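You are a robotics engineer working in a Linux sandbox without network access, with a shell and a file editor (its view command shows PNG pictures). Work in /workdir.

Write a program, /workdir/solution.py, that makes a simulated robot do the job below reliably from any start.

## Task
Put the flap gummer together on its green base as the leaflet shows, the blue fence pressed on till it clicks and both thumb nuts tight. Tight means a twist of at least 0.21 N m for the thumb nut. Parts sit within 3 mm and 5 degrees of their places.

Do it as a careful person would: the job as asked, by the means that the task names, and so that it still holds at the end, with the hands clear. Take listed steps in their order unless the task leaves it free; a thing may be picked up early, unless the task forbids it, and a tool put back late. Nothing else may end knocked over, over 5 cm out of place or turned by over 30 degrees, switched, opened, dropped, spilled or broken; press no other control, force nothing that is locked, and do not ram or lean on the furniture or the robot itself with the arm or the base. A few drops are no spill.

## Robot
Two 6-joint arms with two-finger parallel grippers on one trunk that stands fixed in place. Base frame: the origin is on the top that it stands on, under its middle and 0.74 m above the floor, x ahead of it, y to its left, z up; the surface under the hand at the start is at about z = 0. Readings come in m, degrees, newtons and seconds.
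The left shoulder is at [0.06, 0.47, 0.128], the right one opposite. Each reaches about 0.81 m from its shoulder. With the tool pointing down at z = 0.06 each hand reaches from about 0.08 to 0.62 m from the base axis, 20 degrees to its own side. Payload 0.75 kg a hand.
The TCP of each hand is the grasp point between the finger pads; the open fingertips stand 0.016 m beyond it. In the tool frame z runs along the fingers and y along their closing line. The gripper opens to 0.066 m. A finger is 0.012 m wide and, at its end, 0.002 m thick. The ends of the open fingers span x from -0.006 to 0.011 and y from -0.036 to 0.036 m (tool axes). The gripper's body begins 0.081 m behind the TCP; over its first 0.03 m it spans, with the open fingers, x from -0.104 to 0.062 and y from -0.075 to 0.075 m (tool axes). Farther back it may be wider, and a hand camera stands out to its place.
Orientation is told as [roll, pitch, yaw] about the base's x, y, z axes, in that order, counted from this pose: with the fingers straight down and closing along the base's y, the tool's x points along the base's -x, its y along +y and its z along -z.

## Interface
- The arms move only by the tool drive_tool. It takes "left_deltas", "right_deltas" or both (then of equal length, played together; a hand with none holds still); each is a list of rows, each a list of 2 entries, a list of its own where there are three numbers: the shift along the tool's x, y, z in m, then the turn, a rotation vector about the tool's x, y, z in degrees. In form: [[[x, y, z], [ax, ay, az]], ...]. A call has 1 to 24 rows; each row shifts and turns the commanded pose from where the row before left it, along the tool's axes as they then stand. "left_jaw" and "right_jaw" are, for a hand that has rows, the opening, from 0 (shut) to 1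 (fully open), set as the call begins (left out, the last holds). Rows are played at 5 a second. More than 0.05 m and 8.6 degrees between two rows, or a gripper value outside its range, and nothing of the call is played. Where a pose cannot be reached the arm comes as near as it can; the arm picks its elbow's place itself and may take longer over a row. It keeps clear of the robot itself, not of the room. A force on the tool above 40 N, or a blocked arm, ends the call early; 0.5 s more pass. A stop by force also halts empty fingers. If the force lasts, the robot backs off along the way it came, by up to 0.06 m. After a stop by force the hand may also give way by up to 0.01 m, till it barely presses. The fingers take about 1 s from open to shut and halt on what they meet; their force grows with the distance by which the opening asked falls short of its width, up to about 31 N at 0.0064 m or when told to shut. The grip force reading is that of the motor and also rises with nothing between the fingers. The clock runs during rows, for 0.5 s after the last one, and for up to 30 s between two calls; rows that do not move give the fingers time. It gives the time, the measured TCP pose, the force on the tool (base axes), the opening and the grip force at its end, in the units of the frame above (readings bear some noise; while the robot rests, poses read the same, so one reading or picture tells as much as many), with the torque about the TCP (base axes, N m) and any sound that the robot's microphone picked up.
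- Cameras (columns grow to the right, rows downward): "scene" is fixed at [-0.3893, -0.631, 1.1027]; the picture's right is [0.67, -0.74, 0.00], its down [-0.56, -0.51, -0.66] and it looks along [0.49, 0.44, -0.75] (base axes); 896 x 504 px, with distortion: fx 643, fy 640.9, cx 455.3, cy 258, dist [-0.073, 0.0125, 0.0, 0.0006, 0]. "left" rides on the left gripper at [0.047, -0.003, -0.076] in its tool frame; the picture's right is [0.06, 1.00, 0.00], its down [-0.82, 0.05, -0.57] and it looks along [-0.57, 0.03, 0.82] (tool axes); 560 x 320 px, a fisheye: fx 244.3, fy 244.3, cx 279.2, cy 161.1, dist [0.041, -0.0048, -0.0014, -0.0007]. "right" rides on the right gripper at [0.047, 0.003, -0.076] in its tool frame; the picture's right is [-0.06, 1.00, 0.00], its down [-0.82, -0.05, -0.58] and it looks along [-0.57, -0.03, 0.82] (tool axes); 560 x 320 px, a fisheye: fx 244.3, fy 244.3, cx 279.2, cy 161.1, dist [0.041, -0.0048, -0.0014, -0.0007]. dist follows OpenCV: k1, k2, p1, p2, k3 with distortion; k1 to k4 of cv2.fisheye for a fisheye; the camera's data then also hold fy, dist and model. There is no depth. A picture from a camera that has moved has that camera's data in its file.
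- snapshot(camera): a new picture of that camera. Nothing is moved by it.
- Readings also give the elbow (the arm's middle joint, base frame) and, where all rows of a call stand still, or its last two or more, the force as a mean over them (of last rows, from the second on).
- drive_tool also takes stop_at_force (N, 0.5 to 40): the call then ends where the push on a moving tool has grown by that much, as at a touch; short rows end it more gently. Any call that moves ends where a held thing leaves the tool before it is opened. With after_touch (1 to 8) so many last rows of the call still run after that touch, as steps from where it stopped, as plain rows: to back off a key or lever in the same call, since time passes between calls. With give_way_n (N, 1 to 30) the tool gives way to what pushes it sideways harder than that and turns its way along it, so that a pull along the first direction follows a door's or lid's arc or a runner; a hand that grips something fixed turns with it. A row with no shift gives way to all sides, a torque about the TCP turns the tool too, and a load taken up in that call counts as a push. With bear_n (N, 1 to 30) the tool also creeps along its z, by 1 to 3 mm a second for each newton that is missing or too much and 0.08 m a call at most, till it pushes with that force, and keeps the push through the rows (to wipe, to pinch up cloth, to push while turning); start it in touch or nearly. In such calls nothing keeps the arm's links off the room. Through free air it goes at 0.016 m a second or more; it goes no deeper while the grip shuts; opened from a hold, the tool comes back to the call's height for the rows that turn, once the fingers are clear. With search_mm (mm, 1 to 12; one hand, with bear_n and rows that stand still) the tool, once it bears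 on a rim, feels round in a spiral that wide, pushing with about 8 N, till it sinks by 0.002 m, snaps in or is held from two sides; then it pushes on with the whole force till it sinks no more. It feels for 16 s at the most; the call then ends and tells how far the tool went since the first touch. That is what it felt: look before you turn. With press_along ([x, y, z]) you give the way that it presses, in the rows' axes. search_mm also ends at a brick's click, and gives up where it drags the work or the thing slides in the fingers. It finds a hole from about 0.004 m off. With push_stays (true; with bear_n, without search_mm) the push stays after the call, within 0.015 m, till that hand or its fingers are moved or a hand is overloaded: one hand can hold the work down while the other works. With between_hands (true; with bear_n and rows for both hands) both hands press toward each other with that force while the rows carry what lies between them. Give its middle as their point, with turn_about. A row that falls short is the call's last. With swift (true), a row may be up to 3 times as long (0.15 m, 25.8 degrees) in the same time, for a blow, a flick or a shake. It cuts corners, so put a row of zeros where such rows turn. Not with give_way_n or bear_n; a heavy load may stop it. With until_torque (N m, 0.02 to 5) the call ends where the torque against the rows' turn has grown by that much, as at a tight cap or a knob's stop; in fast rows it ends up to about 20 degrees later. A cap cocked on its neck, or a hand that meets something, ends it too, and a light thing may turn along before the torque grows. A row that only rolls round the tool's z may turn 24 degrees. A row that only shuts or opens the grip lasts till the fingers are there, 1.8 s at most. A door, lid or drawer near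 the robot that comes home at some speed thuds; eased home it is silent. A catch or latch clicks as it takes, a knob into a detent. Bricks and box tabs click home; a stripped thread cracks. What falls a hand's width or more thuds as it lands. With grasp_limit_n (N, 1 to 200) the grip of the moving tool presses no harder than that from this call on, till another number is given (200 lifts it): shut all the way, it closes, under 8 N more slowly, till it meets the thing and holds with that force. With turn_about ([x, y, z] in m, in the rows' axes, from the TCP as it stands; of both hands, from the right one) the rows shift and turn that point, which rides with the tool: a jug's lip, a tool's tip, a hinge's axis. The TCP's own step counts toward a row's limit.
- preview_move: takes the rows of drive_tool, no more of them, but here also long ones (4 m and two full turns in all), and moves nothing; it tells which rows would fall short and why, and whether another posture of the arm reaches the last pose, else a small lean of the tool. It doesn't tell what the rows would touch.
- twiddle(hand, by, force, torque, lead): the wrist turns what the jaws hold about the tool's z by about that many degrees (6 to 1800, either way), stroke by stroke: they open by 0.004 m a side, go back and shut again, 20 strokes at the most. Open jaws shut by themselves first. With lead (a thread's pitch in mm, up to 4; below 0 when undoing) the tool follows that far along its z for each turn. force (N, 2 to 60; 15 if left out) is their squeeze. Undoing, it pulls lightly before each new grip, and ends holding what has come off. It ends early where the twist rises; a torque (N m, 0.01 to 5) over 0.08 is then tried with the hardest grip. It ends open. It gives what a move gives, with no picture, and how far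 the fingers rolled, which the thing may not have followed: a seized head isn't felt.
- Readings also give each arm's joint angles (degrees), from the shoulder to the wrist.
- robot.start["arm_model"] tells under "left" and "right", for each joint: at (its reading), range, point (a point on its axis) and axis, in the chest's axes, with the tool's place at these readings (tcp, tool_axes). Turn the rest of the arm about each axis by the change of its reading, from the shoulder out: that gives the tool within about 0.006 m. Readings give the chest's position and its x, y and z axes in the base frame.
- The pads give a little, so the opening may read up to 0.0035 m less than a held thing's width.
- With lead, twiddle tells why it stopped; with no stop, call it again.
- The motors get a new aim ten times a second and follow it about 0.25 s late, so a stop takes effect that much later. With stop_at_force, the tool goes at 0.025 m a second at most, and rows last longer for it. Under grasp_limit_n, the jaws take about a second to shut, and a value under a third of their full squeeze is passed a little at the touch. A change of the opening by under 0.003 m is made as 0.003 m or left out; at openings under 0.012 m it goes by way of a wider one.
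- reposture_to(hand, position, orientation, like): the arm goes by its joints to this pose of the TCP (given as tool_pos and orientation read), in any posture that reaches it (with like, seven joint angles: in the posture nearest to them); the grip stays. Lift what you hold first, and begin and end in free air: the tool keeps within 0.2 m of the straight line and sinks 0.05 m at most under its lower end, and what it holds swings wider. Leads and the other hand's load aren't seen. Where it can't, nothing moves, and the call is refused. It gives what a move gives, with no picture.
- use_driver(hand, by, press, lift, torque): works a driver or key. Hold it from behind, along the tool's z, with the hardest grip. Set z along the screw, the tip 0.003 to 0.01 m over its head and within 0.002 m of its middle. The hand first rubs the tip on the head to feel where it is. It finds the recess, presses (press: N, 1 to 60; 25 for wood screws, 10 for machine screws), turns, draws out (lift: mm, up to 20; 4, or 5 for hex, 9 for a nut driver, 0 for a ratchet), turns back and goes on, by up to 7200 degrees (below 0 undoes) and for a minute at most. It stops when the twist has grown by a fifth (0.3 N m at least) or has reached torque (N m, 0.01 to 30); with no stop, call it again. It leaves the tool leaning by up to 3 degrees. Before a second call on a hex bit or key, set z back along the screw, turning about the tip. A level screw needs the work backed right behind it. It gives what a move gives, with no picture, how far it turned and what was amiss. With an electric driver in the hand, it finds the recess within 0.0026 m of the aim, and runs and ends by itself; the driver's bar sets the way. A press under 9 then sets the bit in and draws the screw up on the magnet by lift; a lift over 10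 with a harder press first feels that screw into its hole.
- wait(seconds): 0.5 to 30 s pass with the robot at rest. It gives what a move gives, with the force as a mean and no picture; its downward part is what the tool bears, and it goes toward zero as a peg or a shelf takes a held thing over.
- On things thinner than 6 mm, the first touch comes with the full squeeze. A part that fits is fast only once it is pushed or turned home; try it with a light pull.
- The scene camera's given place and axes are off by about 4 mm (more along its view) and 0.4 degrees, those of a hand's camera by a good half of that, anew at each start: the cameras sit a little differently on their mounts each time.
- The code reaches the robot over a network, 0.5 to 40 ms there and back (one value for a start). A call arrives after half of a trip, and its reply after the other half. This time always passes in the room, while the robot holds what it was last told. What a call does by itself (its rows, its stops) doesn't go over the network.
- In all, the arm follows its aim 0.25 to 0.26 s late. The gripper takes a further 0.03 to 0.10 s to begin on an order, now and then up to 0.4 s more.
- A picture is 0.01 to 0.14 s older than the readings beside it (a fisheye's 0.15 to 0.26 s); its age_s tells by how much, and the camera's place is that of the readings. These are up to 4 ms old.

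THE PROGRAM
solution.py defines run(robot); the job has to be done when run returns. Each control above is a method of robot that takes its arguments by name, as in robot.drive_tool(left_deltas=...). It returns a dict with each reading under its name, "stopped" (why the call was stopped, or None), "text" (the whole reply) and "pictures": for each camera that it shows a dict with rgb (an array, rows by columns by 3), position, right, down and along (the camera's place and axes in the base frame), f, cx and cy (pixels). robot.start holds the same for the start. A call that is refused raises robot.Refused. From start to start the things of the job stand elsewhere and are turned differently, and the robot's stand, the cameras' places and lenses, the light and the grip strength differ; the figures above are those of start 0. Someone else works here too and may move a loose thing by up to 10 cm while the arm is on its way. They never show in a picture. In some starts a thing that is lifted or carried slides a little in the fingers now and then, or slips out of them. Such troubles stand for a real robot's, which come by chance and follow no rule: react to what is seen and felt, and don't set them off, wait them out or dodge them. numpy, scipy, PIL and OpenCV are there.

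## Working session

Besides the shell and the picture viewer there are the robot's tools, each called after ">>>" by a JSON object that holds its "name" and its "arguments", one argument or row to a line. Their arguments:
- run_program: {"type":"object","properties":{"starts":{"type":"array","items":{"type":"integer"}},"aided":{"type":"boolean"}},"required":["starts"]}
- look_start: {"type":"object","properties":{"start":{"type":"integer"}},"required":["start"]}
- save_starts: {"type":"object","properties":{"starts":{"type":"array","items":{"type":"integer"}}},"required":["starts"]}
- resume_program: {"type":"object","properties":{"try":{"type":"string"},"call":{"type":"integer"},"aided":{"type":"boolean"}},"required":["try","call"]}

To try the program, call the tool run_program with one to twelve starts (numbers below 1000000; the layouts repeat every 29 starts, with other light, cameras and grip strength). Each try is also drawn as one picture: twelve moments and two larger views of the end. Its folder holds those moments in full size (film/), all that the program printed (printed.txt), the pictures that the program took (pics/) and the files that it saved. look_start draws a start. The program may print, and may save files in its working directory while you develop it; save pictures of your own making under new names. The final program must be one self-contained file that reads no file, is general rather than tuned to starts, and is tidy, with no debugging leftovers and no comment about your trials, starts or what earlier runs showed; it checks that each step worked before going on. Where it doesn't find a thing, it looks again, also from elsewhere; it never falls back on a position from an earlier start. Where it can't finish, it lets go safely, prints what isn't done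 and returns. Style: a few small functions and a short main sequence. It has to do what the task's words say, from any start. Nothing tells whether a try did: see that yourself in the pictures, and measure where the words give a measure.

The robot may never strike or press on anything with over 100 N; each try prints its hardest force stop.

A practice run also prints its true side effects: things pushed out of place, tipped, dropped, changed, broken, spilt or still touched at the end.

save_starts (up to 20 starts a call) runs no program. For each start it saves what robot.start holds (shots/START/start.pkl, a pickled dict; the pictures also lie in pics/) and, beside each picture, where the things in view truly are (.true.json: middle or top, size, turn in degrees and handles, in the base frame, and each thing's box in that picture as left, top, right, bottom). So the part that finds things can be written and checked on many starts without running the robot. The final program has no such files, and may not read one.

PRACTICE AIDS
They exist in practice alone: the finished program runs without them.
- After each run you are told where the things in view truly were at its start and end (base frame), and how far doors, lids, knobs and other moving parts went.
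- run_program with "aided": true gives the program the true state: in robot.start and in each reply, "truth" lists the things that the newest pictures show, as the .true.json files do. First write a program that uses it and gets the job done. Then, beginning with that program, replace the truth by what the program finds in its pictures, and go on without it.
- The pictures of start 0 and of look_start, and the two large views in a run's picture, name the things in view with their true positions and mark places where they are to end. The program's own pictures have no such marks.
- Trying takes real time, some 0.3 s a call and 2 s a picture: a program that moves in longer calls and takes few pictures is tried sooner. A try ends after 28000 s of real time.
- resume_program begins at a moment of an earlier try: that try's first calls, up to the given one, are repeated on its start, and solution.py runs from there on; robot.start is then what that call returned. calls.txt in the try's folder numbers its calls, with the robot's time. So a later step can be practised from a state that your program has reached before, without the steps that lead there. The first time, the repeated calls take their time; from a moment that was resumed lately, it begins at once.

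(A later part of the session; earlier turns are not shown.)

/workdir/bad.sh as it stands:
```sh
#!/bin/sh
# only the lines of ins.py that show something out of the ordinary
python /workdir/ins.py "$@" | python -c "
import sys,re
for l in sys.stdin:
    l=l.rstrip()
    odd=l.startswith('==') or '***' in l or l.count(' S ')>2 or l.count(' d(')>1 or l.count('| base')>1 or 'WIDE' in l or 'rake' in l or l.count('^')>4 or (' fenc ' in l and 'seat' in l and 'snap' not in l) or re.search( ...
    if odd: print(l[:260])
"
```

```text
 840 !! drive_tool F [1.1, -2.2, 2.6] {'stopped': 'stopped in row 20 (left hand): the torque grew by the amount asked; the commanded pose is now the measured one', 'stopped in row 20 (left hand)': 'the torque grew by the amount asked; the commanded pose is now the measured one'}
 841   stroke 103.0 0.13 0.0301 True
 842    opened [0.1 0.1 0.1 | -0.0 -0.0 0.2] 0.0
 847 MOVE tighten nut left score 0 turn
 852    base 0.72 562 [0.3 -0.8 -0.9 | -0.2 -0.1 0.1]
 852    nut 0.87 [0.3 -0.2 1.1 | 0.0 0.0 -0.0] aim [0.6 -1.2 27.9 | 0.4 0.3 0.0]
 854    base 0.66 468 [0.4 -0.1 -0.8 | 0.1 -0.1 0.1]
 854    nut 0.70 [0.2 -0.4 1.3 | 0.0 0.0 -0.0] aim [-0.1 0.1 17.6 | 0.0 0.0 0.0]
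 856    base 0.68 455 [0.4 0.6 -0.6 | 0.2 0.0 0.2]
 856    nut 0.74 [0.3 0.6 0.1 | -0.0 0.1 -0.0] aim [-1.0 -0.3 0.8 | 0.1 0.0 0.0]
 864   twists [0.21 0.23 0.17 0.14 0.19 0.33 0.34] idle 0.07 w 0.029  32.8
 865    opened [-0.5 0.4 0.1 | -0.2 -0.2 1.1] 0.0
                                                                                                                                                                                                                                                                                                                                                                                                                                                                                                                                                                                                                                                                                                                                                                                                                                                                                                                                                                                                                                                                                                                                                                                                                                                                                                                                                                                                                                                                                                                                                            cpu 157 calls 872

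start 82: the program ran to its end; ended at 1422 s after 861 calls; force stops 0; side effects: none; picture: runs/038_start82/film.png
truly, at the start (base frame, m): paste pan middle [0.396, 0.239, 0.011], turned -102.0 degrees; bearing block middle [0.385, -0.316, 0.018], turned 159.0 degrees; bearing block middle [0.359, -0.102, 0.018], turned -20.0 degrees; bearing block middle [0.168, 0.029, 0.018], turned -15.0 degrees; bearing block middle [0.48, -0.182, 0.018], turned -173.0 degrees; rubber roller middle [0.387, 0.033, 0.03], turned -27.0 degrees; feed board middle [0.29, 0.501, 0.01], turned 164.0 degrees; delivery board middle [0.479, 0.401, 0.005], turned -105.0 degrees; bearing cap middle [0.38, -0.189, 0.008], turned -44.0 degrees; bearing cap middle [0.209, -0.107, 0.008], turned -33.0 degrees; tie bar middle [0.492, 0.206, 0.005], turned -84.0 degrees; paper fence middle [0.174, -0.265, 0.008], turned -160.0 degrees; thumb nut middle [0.592, -0.248, 0.008], turned -107.0 degrees; thumb nut middle [0.22, -0.195, 0.008], turned 128.0 degrees; leaflet middle [0.64, 0.056, 0.133], turned -88.0 degrees; roller rest middle [0.282, 0.335, 0.018], turned -90.0 degrees
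truly, at the end (base frame, m): paste pan middle [0.313, 0.049, 0.023], turned -90.0 degrees; bearing block middle [0.312, -0.022, 0.067], turned 90.0 degrees; bearing block middle [0.311, -0.022, 0.03], turned 90.0 degrees; bearing block middle [0.313, 0.123, 0.03], turned 90.0 degrees; bearing block middle [0.312, 0.122, 0.067], turned -90.0 degrees; gumming roller middle [0.312, 0.042, 0.044], turned -90.0 degrees; rubber roller middle [0.312, 0.049, 0.08], turned -90.0 degrees; feed board middle [0.252, 0.05, 0.062], turned -90.0 degrees; delivery board middle [0.372, 0.051, 0.057], turned -90.0 degrees; bearing cap middle [0.312, -0.022, 0.093], turned 90.0 degrees; bearing cap middle [0.312, 0.122, 0.093], turned -90.0 degrees; tie bar middle [0.331, 0.05, 0.106], turned -90.0 degrees; paper fence middle [0.252, 0.108, 0.07], turned -90.0 degrees; thumb nut middle [0.331, -0.022, 0.118], turned 113.0 degrees; thumb nut middle [0.331, 0.122, 0.118], turned 37.0 degrees; letter g block middle [0.377, -0.375, 0.012], turned -83.0 degrees
0.0 -0.0 0.8 | 0.0 0.0 -0.0] aim [0.7 -1.3 -2.8 | 0.7 0.4 0.0]
 833 !! drive_tool F [0.0, -1.0, 0.7] {'stopped': 'stopped in row 18 (right hand): the torque grew by the amount asked; the commanded pose is now the measured one', 'stopped in row 18 (right hand)': 'the torque grew by the amount asked; the commanded pose is now the measured one'}
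 834   stroke 77.0 0.02 0.0298 True
 835    opened [0.4 -1.3 -0.5 | 0.3 -0.0 0.1] 0.0
 840 MOVE tighten nut right score 0 turn
 845    base 0.82 674 [-0.1 0.3 -0.1 | 0.1 0.1 -0.2]
 845    nut 0.88 [0.3 0.2 0.7 | -0.0 0.0 -0.0] aim [0.0 -1.2 34.2 | 0.1 -0.0 -0.0]
 847    base 0.84 643 [-0.1 0.1 -0.1 | 0.2 0.1 -0.2]
 847    nut 0.90 [0.3 0.2 0.7 | -0.0 0.0 0.0] aim [0.3 1.3 20.0 | 0.1 -0.1 -0.0]
 849    base 0.83 573 [-0.7 0.3 -0.0 | 0.3 0.2 -0.1]
 849    nut 0.78 [0.1 0.2 0.4 | 0.0 -0.0 0.0] aim [-0.2 0.8 2.7 | -0.0 -0.1 0.0]
 854   twists [0.29 0.32 0.44] idle 0.05 w 0.0291  33.4
 855    opened [0.1 1.3 -0.2 | -0.2 -0.1 1.0] 0.1
                                                                                                                                                                                                                                                                                                                                                                                                                                                                                                                                                                                                                                                                                                                                                                                                                                                                                                                                                                                                                                                                                                                                                                                                                                                                                                                                                                                                                                                                                                                                                            cpu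 147 calls 861

start 83: the program ran to its end; ended at 86 s after 57 calls; force stops 0; side effects: none; picture: runs/038_start83/film.png
truly, at the start (base frame, m): paste pan middle [0.436, 0.225, 0.011], turned 97.0 degrees; bearing block middle [0.11, 0.042, 0.018], turned -3.0 degrees; bearing block middle [0.456, 0.037, 0.018], turned -64.0 degrees; bearing block middle [0.401, -0.286, 0.018], turned 62.0 degrees; bearing block middle [0.456, 0.101, 0.018], turned -98.0 degrees; gumming roller middle [0.104, 0.181, 0.019], turned -65.0 degrees; rubber roller middle [0.645, 0.323, 0.018], turned -57.0 degrees; feed board middle [0.307, 0.528, 0.01], turned -149.0 degrees; delivery board middle [0.522, 0.455, 0.005], turned -76.0 degrees; bearing cap middle [0.399, -0.082, 0.008], turned -68.0 degrees; bearing cap middle [0.111, -0.077, 0.008], turned 83.0 degrees; tie bar middle [0.497, 0.244, 0.005], turned -89.0 degrees; paper fence middle [0.214, -0.293, 0.008], turned -157.0 degrees; thumb nut middle [0.268, -0.195, 0.008], turned -67.0 degrees; thumb nut middle [0.164, 0.049, 0.008], turned -159.0 degrees; blue spacer middle [0.277, -0.365, 0.01], turned -89.0 degrees
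truly, at the end (base frame, m): paste pan middle [0.436, 0.225, 0.011], turned 97.0 degrees; bearing block middle [0.11, 0.042, 0.018], turned -3.0 degrees; bearing block middle [0.456, 0.037, 0.018], turned -64.0 degrees; bearing block middle [0.401, -0.286, 0.018], turned 62.0 degrees; bearing block middle [0.456, 0.101, 0.018], turned -98.0 degrees; gumming roller middle [0.104, 0.181, 0.019], turned -65.0 degrees; rubber roller middle [0.645, 0.323, 0.018], turned -57.0 degrees; feed board middle [0.307, 0.528, 0.01], turned -149.0 degrees; delivery board middle [0.522, 0.455, 0.005], turned -76.0 degrees; bearing cap middle [0.399, -0.082, 0.008], turned -68.0 degrees; bearing cap middle [0.111, -0.077, 0.008], turned 83.0 degrees; tie bar middle [0.497, 0.244, 0.005], turned -89.0 degrees; paper fence middle [0.214, -0.293, 0.008], turned -157.0 degrees; thumb nut middle [0.268, -0.195, 0.008], turned -67.0 degrees; thumb nut middle [0.164, 0.049, 0.008], turned -159.0 degrees; letter g block middle [0.377, -0.375, 0.012], turned -83.0 degrees
the right hand does not see the green base; not done: fill paste pan, fill bearing block, fill bearing block, fill gumming roller, fill feed board, fill delivery board, fill paper fence, fill bearing block, fill bearing block, fill rubber roller, fill bearing cap, fill bearing cap, fill tie bar, fill thumb nut, fill thumb nut, tighten thumb nut, tighten thumb nut
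                                                                                                                                                                                                                                                                                                                                                                                                                                                                                                                                                                                                                                                                                                                                                                                                                                                                                                                                                                                                                                                                                                                                                                                                                                                                                                                                                                                                                                                                                                                                                            cpu 5 calls 57

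start 84: the program ran to its end; ended at 1374 s after 811 calls; force stops 0; side effects: none; picture: runs/038_start84/film.png
truly, at the start (base frame, m): paste pan middle [0.369, 0.156, 0.011], turned -120.0 degrees; bearing block middle [0.154, -0.192, 0.018], turned -147.0 degrees; bearing block middle [0.231, -0.163, 0.018], turned 84.0 degrees; bearing block middle [0.16, -0.358, 0.018], turned -99.0 degrees; bearing block middle [0.415, 0.042, 0.018], turned -48.0 degrees; gumming roller middle [0.085, 0.242, 0.019], turned 132.0 degrees; rubber roller middle [0.279, 0.313, 0.03], turned -88.0 degrees; feed board middle [0.371, 0.359, 0.01], turned -69.0 degrees; delivery board middle [0.55, 0.364, 0.005], turned 104.0 degrees; bearing cap middle [0.407, -0.058, 0.008], turned -17.0 degrees; bearing cap middle [0.413, -0.145, 0.008], turned -98.0 degrees; tie bar middle [0.442, 0.18, 0.005], turned -89.0 degrees; paper fence middle [0.095, 0.029, 0.008], turned -170.0 degrees; thumb nut middle [0.383, -0.205, 0.008], turned 83.0 degrees; thumb nut middle [0.253, -0.233, 0.008], turned -99.0 degrees; leaflet middle [0.584, -0.042, 0.133], turned -89.0 degrees
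truly, at the end (base frame, m): paste pan middle [0.262, -0.001, 0.023], turned -90.0 degrees; bearing block middle [0.262, -0.072, 0.03], turned 90.0 degrees; bearing block middle [0.262, -0.072, 0.067], turned -90.0 degrees; bearing block middle [0.262, 0.073, 0.067], turned 90.0 degrees; bearing block middle [0.262, 0.072, 0.03], turned 90.0 degrees; gumming roller middle [0.262, -0.009, 0.044], turned -90.0 degrees; rubber roller middle [0.262, 0.0, 0.08], turned -90.0 degrees; feed board middle [0.202, 0.0, 0.062], turned -90.0 degrees; delivery board middle [0.322, 0.0, 0.057], turned 90.0 degrees; bearing cap middle [0.262, 0.072, 0.093], turned -90.0 degrees; bearing cap middle [0.262, -0.072, 0.093], turned 90.0 degrees; tie bar middle [0.281, 0.0, 0.106], turned -90.0 degrees; paper fence middle [0.202, 0.058, 0.07], turned 90.0 degrees; thumb nut middle [0.281, 0.072, 0.118], turned 128.0 degrees; thumb nut middle [0.281, -0.072, 0.118], turned 51.0 degrees; letter g block middle [0.327, -0.425, 0.012], turned -83.0 degrees
 0.6 | 0.0 0.0 0.0] aim [-0.1 -1.9 0.7 | 0.1 -0.1 -0.0]
 782 !! drive_tool F [0.1, -0.3, 0.4] {'stopped': 'stopped in row 19 (right hand): the torque grew by the amount asked; the commanded pose is now the measured one', 'stopped in row 19 (right hand)': 'the torque grew by the amount asked; the commanded pose is now the measured one'}
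 783   stroke 86.0 0.03 0.0296 True
 784    opened [0.1 -0.3 0.1 | 0.1 0.0 0.0] 0.1
 789 MOVE tighten nut right score 0 turn
 794    base 0.83 647 [0.1 0.1 -0.3 | 0.2 -0.2 -0.0]
 794    nut 0.87 [0.5 0.6 0.6 | -0.0 0.0 -0.0] aim [0.1 -3.3 27.5 | 0.7 0.8 0.0]
 796    base 0.87 603 [0.8 -0.1 -0.2 | 0.2 -0.3 -0.1]
 796    nut 0.75 [0.2 0.4 -0.2 | -0.0 0.0 -0.0] aim [0.7 0.3 17.5 | 0.3 0.2 0.0]
 798    base 0.84 530 [0.9 -0.1 0.0 | 0.2 -0.2 -0.1]
 798    nut 0.76 [0.4 0.3 -0.0 | -0.0 0.0 -0.0] aim [0.7 -0.3 -0.2 | 0.2 0.1 0.0]
 804   twists [0.16 0.06 0.28 0.38 0.5 ] idle 0.05 w 0.0294  33.6
 805    opened [0.3 -0.2 0.0 | -0.0 0.1 0.1] 0.0
                                                                                                                                                                                                                                                                                                                                                                                                                                                                                                                                                                                                                                                                                                                                                                                                                                                                                                                                                                                                                                                                                                                                                                                                                                                                                                                                                                                                                                                                                                                                                            cpu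 138 calls 811

start 85: the program ran to its end; ended at 1248 s after 830 calls; force stops 0; side effects: none; picture: runs/038_start85/film.png
truly, at the start (base frame, m): paste pan middle [0.433, 0.287, 0.011], turned -97.0 degrees; bearing block middle [0.461, 0.155, 0.018], turned 80.0 degrees; bearing block middle [0.312, -0.211, 0.018], turned 81.0 degrees; bearing block middle [0.425, -0.134, 0.018], turned 62.0 degrees; bearing block middle [0.126, 0.032, 0.018], turned 145.0 degrees; gumming roller middle [0.142, 0.283, 0.019], turned -106.0 degrees; rubber roller middle [0.123, 0.122, 0.018], turned 11.0 degrees; feed board middle [0.63, 0.398, 0.01], turned 87.0 degrees; delivery board middle [0.336, 0.515, 0.005], turned -82.0 degrees; bearing cap middle [0.463, -0.226, 0.008], turned -5.0 degrees; bearing cap middle [0.452, 0.022, 0.008], turned 146.0 degrees; tie bar middle [0.504, 0.33, 0.005], turned 94.0 degrees; paper fence middle [0.446, -0.313, 0.008], turned -89.0 degrees; thumb nut middle [0.169, -0.185, 0.008], turned -157.0 degrees; thumb nut middle [0.515, -0.274, 0.008], turned 93.0 degrees; blue spacer middle [0.277, -0.365, 0.01], turned -89.0 degrees
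truly, at the end (base frame, m): paste pan middle [0.312, 0.049, 0.023], turned -90.0 degrees; bearing block middle [0.312, 0.122, 0.03], turned 90.0 degrees; bearing block middle [0.312, -0.023, 0.03], turned -90.0 degrees; bearing block middle [0.425, -0.134, 0.018], turned 62.0 degrees; bearing block middle [0.126, 0.032, 0.018], turned 145.0 degrees; gumming roller middle [0.312, 0.041, 0.044], turned -90.0 degrees; rubber roller middle [0.123, 0.122, 0.018], turned 11.0 degrees; feed board middle [0.252, 0.049, 0.052], turned -91.0 degrees; delivery board middle [0.373, 0.049, 0.057], turned -90.0 degrees; bearing cap middle [0.463, -0.226, 0.008], turned -5.0 degrees; bearing cap middle [0.452, 0.022, 0.008], turned 146.0 degrees; tie bar middle [0.504, 0.33, 0.005], turned 94.0 degrees; paper fence middle [0.448, 0.212, 0.008], turned -180.0 degrees; thumb nut middle [0.169, -0.185, 0.008], turned -157.0 degrees; thumb nut middle [0.515, -0.274, 0.008], turned 93.0 degrees; letter f block middle [0.383, -0.44, 0.012], turned -92.0 degrees
.2 -0.1 -0.1] F [1.4, -1.9, 2.2] 
 808    pushed 5 [0.9 -1.5 -3.7 | -0.2 -0.3 0.2] F [-0.7, 0.8, 5.7] 
 809    pushed 8 [1.2 -2.2 -3.7 | -0.5 -0.3 0.1] F [-1.7, 0.5, 12.3] 
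 810    pushed 10 [1.2 -2.3 -3.7 | -0.6 -0.4 0.0] F [-0.1, 0.2, 13.5] 
 811    pushed 12 [1.7 -3.1 -3.7 | -0.9 -0.5 -0.0] F [-2.1, 2.4, 17.2] 
 812    pushed 15 [1.8 -3.3 -3.9 | -1.1 -0.7 0.1] F [-2.1, 2.9, 18.0] 
 813    pushed 18 [2.2 -3.8 -4.0 | -1.4 -0.8 0.1] F [-2.9, 4.8, 21.8] 
the paper fence does not go onto its guides
giving up on the paper fence; not done: fill paper fence, fill bearing block, fill bearing block, fill rubber roller, fill bearing cap, fill bearing cap, fill tie bar, fill thumb nut, fill thumb nut, tighten thumb nut, tighten thumb nut
 820    held 0.90 124 [-0.7 0.1 0.0 | 0.1 -0.7 -0.2]
 822    lowered -1 [-0.7 -0.8 -0.9 | -0.5 0.2 0.1] F [-5.1, 2.8, 0.7] 
 823    lowered -4 [0.9 1.3 -1.0 | 0.2 -0.2 -0.0] F [2.7, 1.4, 6.8] 
 825    opened [-0.5 -0.8 0.1 | 0.1 -0.1 0.2] 0.1
                                                                                                                                                                                                                                                                                                                                                                                                                                                                                                                                                                                                                                                                                                                                                                                                                                                                                                                                                                                                                                                                                                                                                                                                                                                                                                                                                                                                                                                                                                                                                            cpu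 115 calls 830

start 86: the program ran to its end; ended at 1549 s after 895 calls; force stops 0; side effects: none; picture: runs/038_start86/film.png
truly, at the start (base frame, m): paste pan middle [0.46, 0.285, 0.011], turned 52.0 degrees; bearing block middle [0.207, -0.334, 0.018], turned -162.0 degrees; bearing block middle [0.208, -0.166, 0.018], turned 66.0 degrees; bearing block middle [0.135, 0.064, 0.018], turned -180.0 degrees; bearing block middle [0.343, -0.233, 0.018], turned 23.0 degrees; gumming roller middle [0.21, 0.257, 0.03], turned -85.0 degrees; rubber roller middle [0.031, 0.276, 0.018], turned 154.0 degrees; feed board middle [0.361, 0.357, 0.01], turned 92.0 degrees; delivery board middle [0.577, 0.425, 0.005], turned 39.0 degrees; bearing cap middle [0.399, -0.287, 0.008], turned 4.0 degrees; bearing cap middle [0.403, -0.17, 0.008], turned -150.0 degrees; tie bar middle [0.389, 0.108, 0.005], turned 118.0 degrees; paper fence middle [0.081, -0.179, 0.008], turned -69.0 degrees; thumb nut middle [0.275, -0.23, 0.008], turned 117.0 degrees; thumb nut middle [0.123, -0.106, 0.008], turned 103.0 degrees; roller rest middle [0.244, 0.269, 0.018], turned -85.0 degrees
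truly, at the end (base frame, m): paste pan middle [0.262, -0.001, 0.023], turned 90.0 degrees; bearing block middle [0.262, 0.072, 0.03], turned 90.0 degrees; bearing block middle [0.262, -0.072, 0.03], turned -90.0 degrees; bearing block middle [0.262, -0.072, 0.067], turned 90.0 degrees; bearing block middle [0.262, 0.072, 0.067], turned 90.0 degrees; gumming roller middle [0.262, -0.009, 0.044], turned -90.0 degrees; rubber roller middle [0.262, -0.001, 0.08], turned -90.0 degrees; feed board middle [0.202, 0.0, 0.062], turned -90.0 degrees; delivery board middle [0.322, 0.0, 0.057], turned 90.0 degrees; bearing cap middle [0.262, 0.072, 0.093], turned 90.0 degrees; bearing cap middle [0.262, -0.073, 0.093], turned 90.0 degrees; tie bar middle [0.281, -0.001, 0.106], turned 90.0 degrees; paper fence middle [0.202, 0.058, 0.07], turned 90.0 degrees; thumb nut middle [0.281, -0.072, 0.118], turned 175.0 degrees; thumb nut middle [0.281, 0.072, 0.118], turned -68.0 degrees; letter g block middle [0.327, -0.425, 0.012], turned -83.0 degrees
.0 0.1 0.5 | 0.0 -0.0 0.0] aim [0.7 -1.9 0.8 | 0.9 0.8 0.0]
 868 !! drive_tool F [0.8, 1.1, 0.6] {'stopped': 'stopped in row 21 (right hand): the torque grew by the amount asked; the commanded pose is now the measured one', 'stopped in row 21 (right hand)': 'the torque grew by the amount asked; the commanded pose is now the measured one'}
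 869   stroke 104.0 0.16 0.0292 True
 870    opened [-0.1 -0.5 -0.1 | 0.1 -0.0 0.2] 0.1
 875 MOVE tighten nut right score 0 turn
 880    base 0.81 642 [-0.2 0.3 0.5 | 0.3 -0.1 -0.0]
 880    nut 0.79 [0.8 0.5 1.0 | -0.0 0.0 -0.0] aim [-2.4 -1.3 26.9 | 0.1 0.2 0.0]
 882    base 0.83 605 [0.1 0.1 0.2 | 0.3 -0.2 -0.1]
 882    nut 0.80 [0.5 0.4 0.4 | -0.0 0.0 0.0] aim [-1.5 0.3 19.5 | -0.1 0.1 -0.0]
 884    base 0.83 529 [-0.3 -0.2 0.1 | 0.3 -0.1 -0.1]
 884    nut 0.77 [0.7 0.5 0.7 | -0.0 0.1 0.0] aim [-0.4 -0.1 -0.5 | -0.1 0.1 -0.0]
 888   twists [0.2  0.34 0.36] idle 0.04 w 0.0292  27.3
 889    opened [-0.5 -0.3 0.2 | 0.1 -0.1 0.5] 0.0
                                                                                                                                                                                                                                                                                                                                                                                                                                                                                                                                                                                                                                                                                                                                                                                                                                                                                                                                                                                                                                                                                                                                                                                                                                                                                                                                                                                                                                                                                                                                                            cpu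 147 calls 895
```

```bash
cd /workdir; ls -la runs/038_start79; tail -5 runs/038_start79/calls.txt; cat runs/038_start79/printed.txt | cut -c1-200 | tail -30; free -m; ps aux --sort=-rss | head -5 | cut -c1-200
```

```text
total 1712
drwxr-xr-x   4 agent agent    4096 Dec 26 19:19 .
drwxr-xr-x 104 agent agent    4096 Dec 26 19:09 ..
-rw-r--r--   1 agent agent    1923 Jan  1  1970 calls.txt
drwxr-xr-x   2 agent agent    4096 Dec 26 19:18 film
-rw-r--r--   1 agent agent 1628879 Jan  1  1970 film.png
drwxr-xr-x   2 agent agent    4096 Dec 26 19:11 pics
-rw-r--r--   1 agent agent       0 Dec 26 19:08 printed.txt
-rw-r--r--   1 agent agent   98351 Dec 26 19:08 solution.py
87 116.4 s snapshot
88 117.3 s reposture_to
89 122.6 s drive_tool
90 123.3 s drive_tool
91 123.3 s snapshot
               total        used        free      shared  buff/cache   available
Mem:            3984         382        3320          13         524        3601
Swap:              0           0           0
USER       PID %CPU %MEM    VSZ   RSS TTY      STAT START   TIME COMMAND
root         1  0.6  0.3  67548 15104 ?        S<Ll 09:18   3:55 /process_api --firecracker-init --addr 0.0.0.0:2024 --max-ws-buffer-size 32768 --block-local-connections --log-vsock-port 5002 --contro
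agent    22108  0.0  0.1   7112  4188 ?        R    19:52   0:00 ps aux --sort=-rss
agent    22098  0.0  0.0   6108  3328 ?        S    19:52   0:00 bash /dev/fd/3
```

```bash
cd /workdir && ./bad.sh 038 2>&1 | cut -c1-200 | head -80
```

```text
== 038_start70
249 feed l -0.0 seat
   *** the feed board is not where it was
666 nut r -0.0 seat
   *** the right arm stopped: stopped in row 7 (right hand): the held thing left the tool; the commanded pose is now
   *** cpu 151 calls 892
== 038_start71
186 gumm l -0.4 seat
   *** the left arm stopped: stopped in row 7 (left hand): the held thing left the tool; the commanded pose is now th
   *** the paper fence is not where it was
591 bar l -0.0 seat
   *** the left arm stopped: stopped in row 7 (left hand): the held thing left the tool; the commanded pose is now th
   *** cpu 158 calls 930
== 038_start72
91 pan l -18.6 relay v-2.2
169 bloc l -1.7 seat
   *** the left arm stopped: stopped in row 6 (left hand): the held thing left the tool; the commanded pose is now th
256 gumm l -2.0 seat WIDE ^ ^ d(-0.6,-0.4) v4.1 S c(4.5,1.0,-0.5) v-0.6 | base 0.86 part 0.82 0.92 45 [-0.9 0.1 -0.5 | 0.0 -0.1 -0.1]
454 bloc r -10.0 relay v-0.7
507 rubb l -2.6 seat
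   *** the rubber roller is not where it was
   *** cpu 161 calls 933
== 038_start77
94 rubb l -20.9 relay v-1.7
245 feed l -0.0 seat
   *** the left arm stopped: stopped in row 10 (left hand): the held thing left the tool; the commanded pose is now t
294 deli l -2.5 seat WIDE ^ ^ d(0.8,0.2) v-0.3 | base 0.84 part 0.99 0.62 238 [-0.2 -0.4 -0.5 | -0.7 0.1 0.1]
401 bloc l -0.2 seat
   *** the left arm stopped: stopped in row 5 (left hand): the held thing left the tool; the commanded pose is now th
424 bloc l -0.0 seat ^ ^ d(-0.2,-2.3) S c(2.3,-1.0,61.3) v60.9 S c(2.0,-1.9,8.0) v2.1 c(1.7,-1.6,2.4) v2.1 S c(2.3,-1.6,1.2) v1.5 | base 0.79 part 0.88 0.41 89 [-0.1 0.2 1.1 | -0.4 -1.1 0.1]
891 tigh r 0 turn 0.9 0.8 0.4 [0.18 0.21 0.19 0.13 0.06] idle 0.04 w 0.0302 slip 22.5
   *** cpu 164 calls 933
== 038_start79
== 038_start80
97 pan l -17.8 relay v-0.3
   *** the paper fence is not where it was
638 nut l -11.4 relay v-1.5
   *** cpu 157 calls 872
== 038_start82
   *** the right arm stopped: stopped in row 1 (right hand): the held thing left the tool; the commanded pose is now
   *** cpu 147 calls 861
== 038_start83
   *** the right hand does not see the green base; not done: fill paste pan, fill bearing block, fill bearing block,
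   *** cpu 5 calls 57
== 038_start84
90 fenc l -10.9 relay v-3.0
   *** cpu 138 calls 811
== 038_start85
227 feed l -1.3 seat <thud>
   *** the left arm stopped: stopped in row 6 (left hand): the held thing left the tool; the commanded pose is now th
   *** the feed board has been moved
   *** the fingers missed the feed board
276 feed l -5.6 seat
   *** the fingers missed the feed board
   *** the feed board has been moved
402 fenc l -1.5 seat ^ ^ d(-1.3,2.5) ^ ^ d(0.1,0.2) ^ ^ d(0.0,1.9)
   *** the paper fence does not go onto its guides v-1.1
473 fenc l -0.2 seat ^ ^ d(0.6,0.0) ^ ^ d(-0.8,0.7) ^ ^ d(-1.1,2.7)
   *** the paper fence does not go onto its guides v-0.4
540 fenc l -0.2 seat ^ ^ d(-0.7,0.8) ^ ^ d(-1.1,1.3) ^ ^ d(-1.2,0.9)
   *** the paper fence does not go onto its guides v-0.9
611 fenc l -1.5 seat ^ ^ d(1.4,0.3) ^ ^ d(0.0,1.6) ^ ^ d(-0.2,1.2)
   *** the paper fence does not go onto its guides v-2.7
683 fenc l -1.5 seat ^ ^ d(0.5,-0.1) ^ ^ d(0.4,0.4) ^ ^ d(-0.1,1.0)
   *** the paper fence does not go onto its guides v-1.6
756 fenc l -1.5 seat ^ ^ d(0.3,1.1) ^ ^ d(-0.8,1.9) ^ ^ d(-0.7,1.3)
   *** the paper fence does not go onto its guides
   *** giving up on the paper fence; not done: fill paper fence, fill bearing block, fill bearing block, fill rubber  v-1.0
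   *** cpu 115 calls 830
== 038_start86
308 fenc r -10.1 relay v-2.4
   *** cpu 147 calls 895
```

```bash
cd /workdir && ls && wc -l src/*.py && cat build.sh && cat src/a_geometry.py src/b_parts.py
```

```text
alltruth.pkl
bad.sh
build.sh
cal0.pkl
cal0.py
cal1.py
cal8.pkl
det.pkl
dev.py
diag.py
ed.py
found.pkl
geo0.pkl
geo0.py
heldshow.py
heldtest.py
ins.py
jl.py
lag.py
lag2.py
leadfit.py
leadrows.pkl
lib0.py
mont.py
nutfit.py
nutfit2.py
nutfit3.py
nutlog.py
o1
o1.txt
o2
o2.txt
pics
reg.py
resume.py
runs
seg.sh
shots
show.py
simplan.out
simplan.py
slips.py
solution.py
spy.py
src
src_old1
src_old2
src_old3
src_old4
src_old5
src_old6
src_old7
src_old8
src_old9
start0
state.py
t.py
t1.py
t2.py
t3.py
t4.py
t5.py
t6.py
t7.py
t8.py
t9.py
tf.py
tfinal.py
ti.py
tl.py
v
waytest.py
waytest2.py
why.py
x0.py
x1.py
x2.py
x3.py
x4.py
x5.py
x6.py
x7.py
xnut.py
  179 src/a_geometry.py
  146 src/b_parts.py
  320 src/c_vision.py
  281 src/d_arm.py
   62 src/e_room.py
  246 src/f_bench.py
  178 src/g_plan.py
  412 src/h_handling.py
 1824 total
#!/bin/sh
cd /workdir
if [ "$1" = final ]; then cat src/*.py | grep -v '# dev$' > solution.py; else cat src/*.py spy.py "$@" > solution.py; fi
python -c "import ast;ast.parse(open('/workdir/solution.py').read())"
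from contextlib import suppress
from functools import cached_property

import cv2
import numpy as np
from scipy.optimize import least_squares
from scipy.sparse.csgraph import dijkstra
from scipy.spatial.transform import Rotation

MM = 1e-3
DEG = np.pi / 180
UP = np.array([0.0, 0.0, 1.0])
DOWN = np.diag([-1.0, 1.0, -1.0, 1.0])
inv = np.linalg.inv
norm = np.linalg.norm


class Trouble(Exception):
    """Something did not go as it should."""


# ---------------------------------------------------------------- poses

def pose(shift=(0, 0, 0), turn=(0, 0, 0)):
    """A 4 x 4 pose from a shift and a rotation vector."""
    T = np.eye(4)
    T[:3, :3] = cv2.Rodrigues(np.array(turn, float))[0]
    T[:3, 3] = shift
    return T


def flat(x=0.0, y=0.0, z=0.0, yaw=0.0):
    return pose((x, y, z), (0, 0, yaw))


def tilted(roll=0.0, lean=0.0):
    return pose(turn=(roll * DEG, lean * DEG, 0))


def raised(T, height):
    return flat(z=height) @ T


def step(d):
    return pose(d[:3], d[3:])


def vector(T):
    """Shift and rotation vector of a pose, as six numbers."""
    return np.concatenate([T[..., :3, 3], Rotation.from_matrix(T[..., :3, :3]).as_rotvec()], -1)


def apply(T, points):
    return points @ T[:3, :3].T + T[:3, 3]


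def unit(v):
    return v / np.maximum(norm(v, axis=-1, keepdims=True), 1e-12)


def heading(T):
    return np.arctan2(T[1, 0], T[0, 0])


def alike(A, B, shift, turn):
    """Whether two poses agree, as seen from above, to so many mm and degrees."""
    return norm(A[:2, 3] - B[:2, 3]) < shift * MM and np.cos(heading(A) - heading(B)) > np.cos(turn * DEG)


# ---------------------------------------------------------------- shapes

def box(x0, x1, y0, y1, z0, z1, colour):
    ring = np.array([[x0, y0], [x1, y0], [x1, y1], [x0, y1]], float)
    return np.c_[ring, [z0] * 4], np.c_[ring, [z1] * 4], colour


def slab(length, width, z0, z1, colour):
    return box(-length / 2, length / 2, -width / 2, width / 2, z0, z1, colour)


def rod(x, y, z0, z1, r, colour, r1=None):
    """An upright cylinder or cone."""
    a = np.linspace(0, 2 * np.pi, 24 if r > 6 else 16, endpoint=False)
    ring = np.c_[np.cos(a), np.sin(a)] * (1 + 3.3 / len(a) ** 2)
    return np.c_[ring * r + [x, y], a * 0 + z0], np.c_[ring * (r1 or r) + [x, y], a * 0 + z1], colour


def drum(x0, x1, r, colour):
    """A cylinder that lies along x."""
    low, high, _ = rod(0, 0, x0, x1, r, colour)
    return low[:, [2, 0, 1]], high[:, [2, 0, 1]], colour


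def holes(x, z, r):
    """Two holes through a part of height z, at x and -x."""
    return [rod(at, 0, -0.05, z + 0.05, r, 'hole') for at in {x, -x}]


class Shape:
    """Convex solids, each given in mm by two rings of corners and a colour. Unless faceted, only its outline shows."""

    def __init__(self, *solids, faceted=True):
        self.faceted = faceted
        normals, offsets, ends, sides, self.first, owner = [], [], [], [], [], []
        for index, (low, high, _) in enumerate(solids):
            low, high = np.array(low) * MM, np.array(high) * MM
            n, k = len(low), len(owner)
            i = np.arange(n)
            j = np.roll(i, -1)
            caps = [np.cross(r - r[0], r[j] - r[0]).sum(0) for r in (low, high)]
            facing = unit(np.vstack([np.cross(high[j] - low, high - low[j]), caps]))
            middles = np.vstack([(low + high + low[j] + high[j]) / 4, low.mean(0), high.mean(0)])
            facing *= np.sign(((middles - middles[-2:].mean(0)) * facing).sum(1))[:, None]
            normals.append(facing)
            offsets.append((middles * facing).sum(1))
            ends.append(np.stack([np.vstack([low, high, low]), np.vstack([low[j], high[j], high])], 1))
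            sides.append(k + np.c_[np.r_[i, i, i], np.r_[i * 0 + n, i * 0 + n + 1, np.roll(i, 1)]])
            self.first.append(k)
            owner += [index] * (n + 2)
        self.normals, self.offsets = np.vstack(normals), np.concatenate(offsets)
        self.ends, self.sides, self.owner = np.vstack(ends), np.vstack(sides), np.array(owner)
        self.colours = [solid[2] for solid in solids]
        self.bores = np.array(self.colours) == 'hole'
        self.crease = self.normals[self.sides].prod(1).sum(1) < 0.8
        self.low, self.high = self.ends.min((0, 1)), self.ends.max((0, 1))
        corners = [np.vstack(solid[:2]) * MM for solid in solids if solid[2] != 'hole']
        self.boxes = np.array([[c.min(0), c.max(0)] for c in corners])

    def cast(self, eye, rays, pierced):
        """Distance along each ray to the shape (inf for a miss), and the face that it meets. Pierced, its holes are open."""
        depth, face = np.full(len(rays), np.inf), np.zeros(len(rays), int)
        rays = np.where(abs(rays) < 1e-9, 1e-9, rays)
        bounds = (np.array([self.low, self.high]) - eye)[:, None] / rays
        near = np.flatnonzero(bounds.min(0).max(1) < bounds.max(0).min(1))
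        slope = (rays[near] @ self.normals.T).astype(np.float32) + np.float32(1e-12)
        t = (self.offsets - self.normals @ eye).astype(np.float32) / slope
        entering = np.where(slope < 0, t, -np.inf)
        enter = np.maximum.reduceat(entering, self.first, axis=1)
        leave = np.minimum.reduceat(np.where(slope > 0, t, np.inf), self.first, axis=1)
        enter[(enter > leave) | (enter < 0)] = np.inf
        first = enter.argmin(1)[:, None]
        out = np.take_along_axis(leave, first, 1)
        wall = np.where((enter < out) & (leave > out), out, np.inf).min(1)
        depth[near] = np.where(self.bores[first[:, 0]] & pierced, wall, enter.min(1))
        face[near] = np.where(self.owner == first, entering, -np.inf).argmax(1)
        return depth, face

    def outline(self, eye):
        """Numbers of the edges that can show from this eye: creases and silhouettes."""
        front = (self.normals @ eye > self.offsets)[self.sides]
        bore = self.bores[self.owner[self.sides[:, 0]]]
        return np.flatnonzero((self.crease & (front.any(1) | bore)) | ((front[:, 0] != front[:, 1]) & ~bore))

    @cached_property
    def dots(self):
        """Points that fill the shape's boxes."""
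        grids = [np.meshgrid(*(np.linspace(a, b, int((b - a) / 0.02) + 2) for a, b in zip(*ends))) for ends in self.boxes]
        return np.vstack([np.stack(grid, -1).reshape(-1, 3) for grid in grids])


class Thing:
    """A shape at a place, to be given a berth of pad."""

    def __init__(self, shape, T, pad=0.0):
        self.shape, self.pose, self.pad = shape, T, pad


def clearance(balls, radii, things, most=0.04):
    """The least gap between each set of balls and some things."""
    points, radii = balls.reshape(-1, 3).astype(np.float32), np.broadcast_to(radii, balls.shape[:-1]).ravel()
    gap = np.full(len(points), most)
    for thing in things:
        shape, local = thing.shape, apply(inv(thing.pose).astype(np.float32), points)
        x, y, z = np.maximum(np.float32(shape.low) - local, local - np.float32(shape.high)).T
        near = np.flatnonzero(np.maximum(np.maximum(x, y), z) < radii + thing.pad + gap)
        out = np.maximum(shape.boxes[:, 0] - local[near, None], local[near, None] - shape.boxes[:, 1])
        distance = (norm(np.maximum(out, 0), axis=-1) + np.minimum(out.max(-1), 0)).min(1)
        gap[near] = np.minimum(gap[near], distance - radii[near] - thing.pad)
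    return gap.reshape(balls.shape[:-1]).min(-1)


# ---------------------------------------------------------------- the kit

# Red, green and blue against the table; how far an edge can be relied on; how much hue and brightness vary.
COLOURS = {
    'table': (1.0, 1.0, 1.0, 1.0, 0.02, 0.5), 'hole': (0.22, 0.21, 0.21, 0.9, 0.1, 1.0),
    'green': (0.34, 0.46, 0.48, 1.0, 0.045, 0.6), 'white': (1.12, 1.15, 1.24, 0.8, 0.022, 0.35),
    'black': (0.32, 0.34, 0.39, 1.0, 0.05, 0.7), 'blue': (0.4, 0.58, 1.0, 1.0, 0.12, 0.9),
    'brass': (0.95, 0.77, 0.33, 1.0, 0.11, 0.9), 'red': (0.88, 0.37, 0.36, 1.0, 0.08, 0.7),
    'brown': (0.75, 0.55, 0.41, 1.0, 0.04, 0.5), 'grey': (0.7, 0.76, 0.89, 0.9, 0.028, 0.45),
    'alloy': (1.13, 1.19, 1.35, 0.5, 0.028, 0.45), 'steel': (0.9, 0.93, 1.0, 0.2, 0.1, 1.0),
    'wood': (1.0, 0.82, 0.68, 0.9, 0.04, 0.5), 'finger': (0.24, 0.24, 0.27, 0.99, 0.1, 1.0),
}
SHADED_TABLE = (0.82, 0.82, 0.82, 1.0)
BOTH = (1, -1)
LEANS = (0, *(s * lean for lean in (6, 13, 20, 27, 34, 41, 48, 54) for s in BOTH))


def finger_shape(width):
    solids = []
    for s in BOTH:
        y = s * (width / 2 / MM + np.array([0, 0.8, 4.2, 26.9, 6.1, 24.2]))
        solids.append(([(8.3, y[0], 16), (8.3, y[1], 16), (-1.6, y[1], 16), (-1.6, y[0], 16)],
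                       [(20.7, y[2], -45), (20.7, y[3], -45), (-19, y[3], -45), (-19, y[2], -45)], 'finger'))
        low, high, _ = drum(y[4], y[5], 9.75, 'finger')
        solids.append((*(ring[:, [1, 0, 2]] + [18.2, 0, -51.2] for ring in (low, high)), 'finger'))
        solids.append(box(-21, 22, y[2] + s, y[5], -80, -45, 'finger'))
    return Shape(*solids, faceted=False)


def pin(x, y, z0, z1):
    return rod(x, y, z0, z1 - 2, 4, 'steel'), rod(x, y, z1 - 2, z1, 4, 'steel', 2.5)


def base_shape():
    solids = [slab(174.7, 198.4, 0, 12, 'green')]
    for s in BOTH:
        solids += [box(-12, 12, s * 98, s * 122, 0, 8, 'green'), box(-11.5, 11.5, s * 51.3, s * 54.3, 12, 16.5, 'green'),
                   *pin(19, s * 72, 12, 129), *pin(-19, s * 72, 12, 100)]
        for t in BOTH:
            solids += [rod(t * 60, s * 40, 12, 52, 7.8, 'green'), *pin(t * 60, s * 40, 52, 61),
                       box(t * 27.5, t * 30.5, s * 22, s * 40, 12, 16.5, 'green')]
    return Shape(*solids)


def pan_shape():
    corners = [(s * x, t * y) for s, t in ((1, 1), (-1, 1), (-1, -1), (1, -1))
               for x, y in ((50, 21.5), (48.7, 24.7), (45.5, 26))[::s * t]]
    return Shape((np.c_[corners, [0] * 12], np.c_[corners, [22] * 12], 'brass'), faceted=False)


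def block_shape():
    cheeks = [box(s * 4.3, s * 28, -9, 9, 27.5, 36.5, 'white') for s in BOTH]
    for _, top, _ in cheeks:
        top[[0, 3], 0] *= 1.55
    return Shape(slab(56, 18, 0, 27.5, 'white'), *cheeks, *holes(19, 36.5, 4.6))


def roller_shape(colour, radius, *more):
    axles = [drum(s * a, s * b, r, 'steel') for s in BOTH for a, b, r in ((40, 83, 4), (58.4, 61.6, 6.6))]
    return Shape(drum(-40, 40, radius, colour), *axles, *more, faceted=False)


def grip_pose(x, depth, across, roll, lean, yaw, off_axis=3):
    """The tool's pose on a part, with the fingertips reaching down to a height; in mm and degrees."""
    height = depth + 6 * np.cos(lean * DEG) + 5 * abs(np.sin(lean * DEG)) + 31 * abs(np.sin(roll * DEG))
    return (flat(x * MM, 0, height * MM, across * DEG) @ tilted(roll) @ tilted(lean=lean) @ flat(yaw=yaw * DEG)
            @ DOWN @ pose((-off_axis * MM, 0, -10 * MM)))


class Kind:
    """A kind of part, in mm. Its frame has x along it and lies in its underside; a roller's lies on its axis.

    face: length, width and height of what shows from above. holes: their distance from the middle.
    depth: how low the fingertips go. along: where they may, the best place first.
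    ends: place, depth and width of grips along its length. symmetry: in how many turns it looks the same.
    mark: the core of what tells one end from the other.
    """

    def __init__(self, name, count, shape, face, depth=0, along=(0,), ends=(), holes=None, symmetry=2, mark=None):
        self.name, self.count, self.shape, self.holes, self.symmetry, self.mark = name, count, shape, holes, symmetry, mark
        self.face, self.colour, self.rise = np.array(face) * MM, shape.colours[0], max(-shape.boxes[0, 0, 2], 0)
        self.rolls, width = self.rise > 0, 2 * shape.boxes[0, 1, 1] / MM
        rolls = (0, -13, 13, -26, 26, -39, 39) if self.rolls else (0,)
        self.turns = np.array([tilted(roll) @ flat(yaw=2 * np.pi * k / symmetry) for roll in rolls for k in range(symmetry)])
        self.turn_merit = -(np.repeat(rolls, symmetry) / 20) ** 2
        places = [(x, depth, 0, 0, width) for x in along] + [(x, low, 90, 0, span) for x, low, span in ends]
        places += [(x, 0.5, 0, roll, width) for x in along for roll in (-7.5, -4, 4, 7.5) if face[0] > 120]
        places += [(s * 72, -6, 0, 0, 8) for s in BOTH if self.rolls and not mark]
        x, depth, across, roll, width, lean, yaw = np.array([(*at, lean, yaw) for at in places for lean in LEANS for yaw in (0, 180)]).T
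        self.grips = np.array([grip_pose(*row, 3 if symmetry < 3 else 1) for row in zip(x, depth, across, roll, lean, yaw)])
        self.widths = width * MM
        self.merit = -np.where(across, 2 + abs(x) / 5, (abs(x - along[0]) / 15) ** 1.5) - (lean / 13) ** 2 - abs(roll)
        self.merit -= 10 * (self.rolls & (abs(x) > 40))
        self.seating = np.flatnonzero((across == 0) & (roll == 0) & (abs(x) < 35) & (abs(lean) <= (30 if symmetry < 3 else 0)))


WIDE = (0, -15, 15, -30, 30, -45, 45, -58, 58)
BASE = Kind('base', 1, base_shape(), (175, 198, 12))
POSTS = Shape(*(box(-24, 24, s * 66, s * 78, 0, 129, 'steel') for s in BOTH))
REST = Kind('roller rest', 1, Shape(slab(164, 120, 0, 6, 'wood'), *(box(s * 67, s * 77, -60, 60, 6, 34, 'wood') for s in BOTH)),
            (164, 120, 6))
PAN = Kind('paste pan', 1, pan_shape(), (100, 52, 14), 13, (0, -12, 12, -24, 24, -36, 36), [(49, 7, 2), (-49, 7, 2)])
BLOCK = Kind('bearing block', 4, block_shape(), (56, 18, 36.5), 25, (16, 11), [(0, 17, 56)], 19)
GUMMER = Kind('gumming roller', 1, roller_shape('brass', 18, drum(87, 100, 21, 'black')), (80, 36, 22), -3.5,
              (5, -8, 18, -20, 30), symmetry=1, mark=Shape(drum(92, 95, 13, 'black')))
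RUBBER = Kind('rubber roller', 1, roller_shape('red', 18), (80, 36, 22), -7, WIDE[:5])
FEED = Kind('feed board', 1, Shape(slab(140, 48, 0, 10, 'brown'), *holes(40, 10, 4.5), *(rod(58, s * 13, 10, 20, 3, 'steel') for s in BOTH)),
            (140, 48, 10), 2, WIDE, holes=40, symmetry=1, mark=Shape(*(rod(58, s * 13, 13, 17, 1, 'steel') for s in BOTH)))
DELIVERY = Kind('delivery board', 1, Shape(slab(140, 48, 0, 10, 'grey'), *holes(40, 10, 4.5)), (140, 48, 10), 2, WIDE, holes=40)
FENCE = Kind('paper fence', 1, Shape(slab(44, 14, 0, 16, 'blue'), *holes(13, 16, 3.4)), (44, 14, 16), 4, (0,), [(0, 4, 44)], 13)
CAP = Kind('bearing cap', 2, Shape(slab(56, 18, 0, 16, 'black'), *holes(19, 16, 4.6)), (56, 18, 16), 3.5, (14, 7), [(0, 3.5, 56)], 19)
BAR = Kind('tie bar', 1, Shape(slab(176, 24, 0, 10, 'alloy'), *holes(72, 10, 4.5)), (176, 24, 10), 2, WIDE, holes=72)
NUT = Kind('thumb nut', 2, Shape(rod(0, 0, 3.6, 15, 15.15, 'brass'), rod(0, 0, 0, 3.6, 8, 'brass'), *holes(0, 15, 4.15), faceted=False),
           (27, 27, 15), 3.5, holes=0, symmetry=12)
KINDS = (GUMMER, RUBBER, PAN, FEED, DELIVERY, BAR, BLOCK, CAP, FENCE, NUT, REST)


class Seat:
    """A part's place on the base, in mm and degrees.

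    entry: how far above it the part first meets its guides. stop: where it stops by itself.
    aside: how far it is drawn along y as it goes down, to pass a roller's collar.
    shun: the arm that gives way outward as it pushes there, and so would tip the board.
    """

    def __init__(self, kind, x, y, z, yaw, entry, stop=0, aside=0, shun=None):
        self.kind, self.pose, self.entry, self.stop = kind, flat(x * MM, y * MM, z * MM, yaw * DEG), entry * MM, stop * MM
        self.aim, self.shun = flat(0, aside * MM, self.stop), shun
        self.hover = max(self.entry + 0.025, (0.145 if kind.rolls else 0.09) - z * MM)


LEAFLET = (
    Seat(PAN, 0, 0, 12, 90, 5),
    *(Seat(BLOCK, 0, s * 72, 12, 0, 117) for s in BOTH),
    Seat(GUMMER, 0, 0.4, 43.5, -90, 12),
    Seat(FEED, -60, 0, 52, 90, 9),
    Seat(DELIVERY, 60, 0, 52, 90, 9),
    Seat(FENCE, -60, 58, 62, 0, 10, 3, shun='right'),
    *(Seat(BLOCK, 0, s * 72, 48.5, 0, 80.5, aside=s * 3) for s in BOTH),
    Seat(RUBBER, 0, 0, 80, 90, 12),
    *(Seat(CAP, 0, s * 72, 85, 0, 44, aside=s * 2) for s in BOTH),
    Seat(BAR, 19, 0, 101, 90, 28),
    *(Seat(NUT, 19, s * 72, 111, 0, 18, 7) for s in BOTH),
)
```

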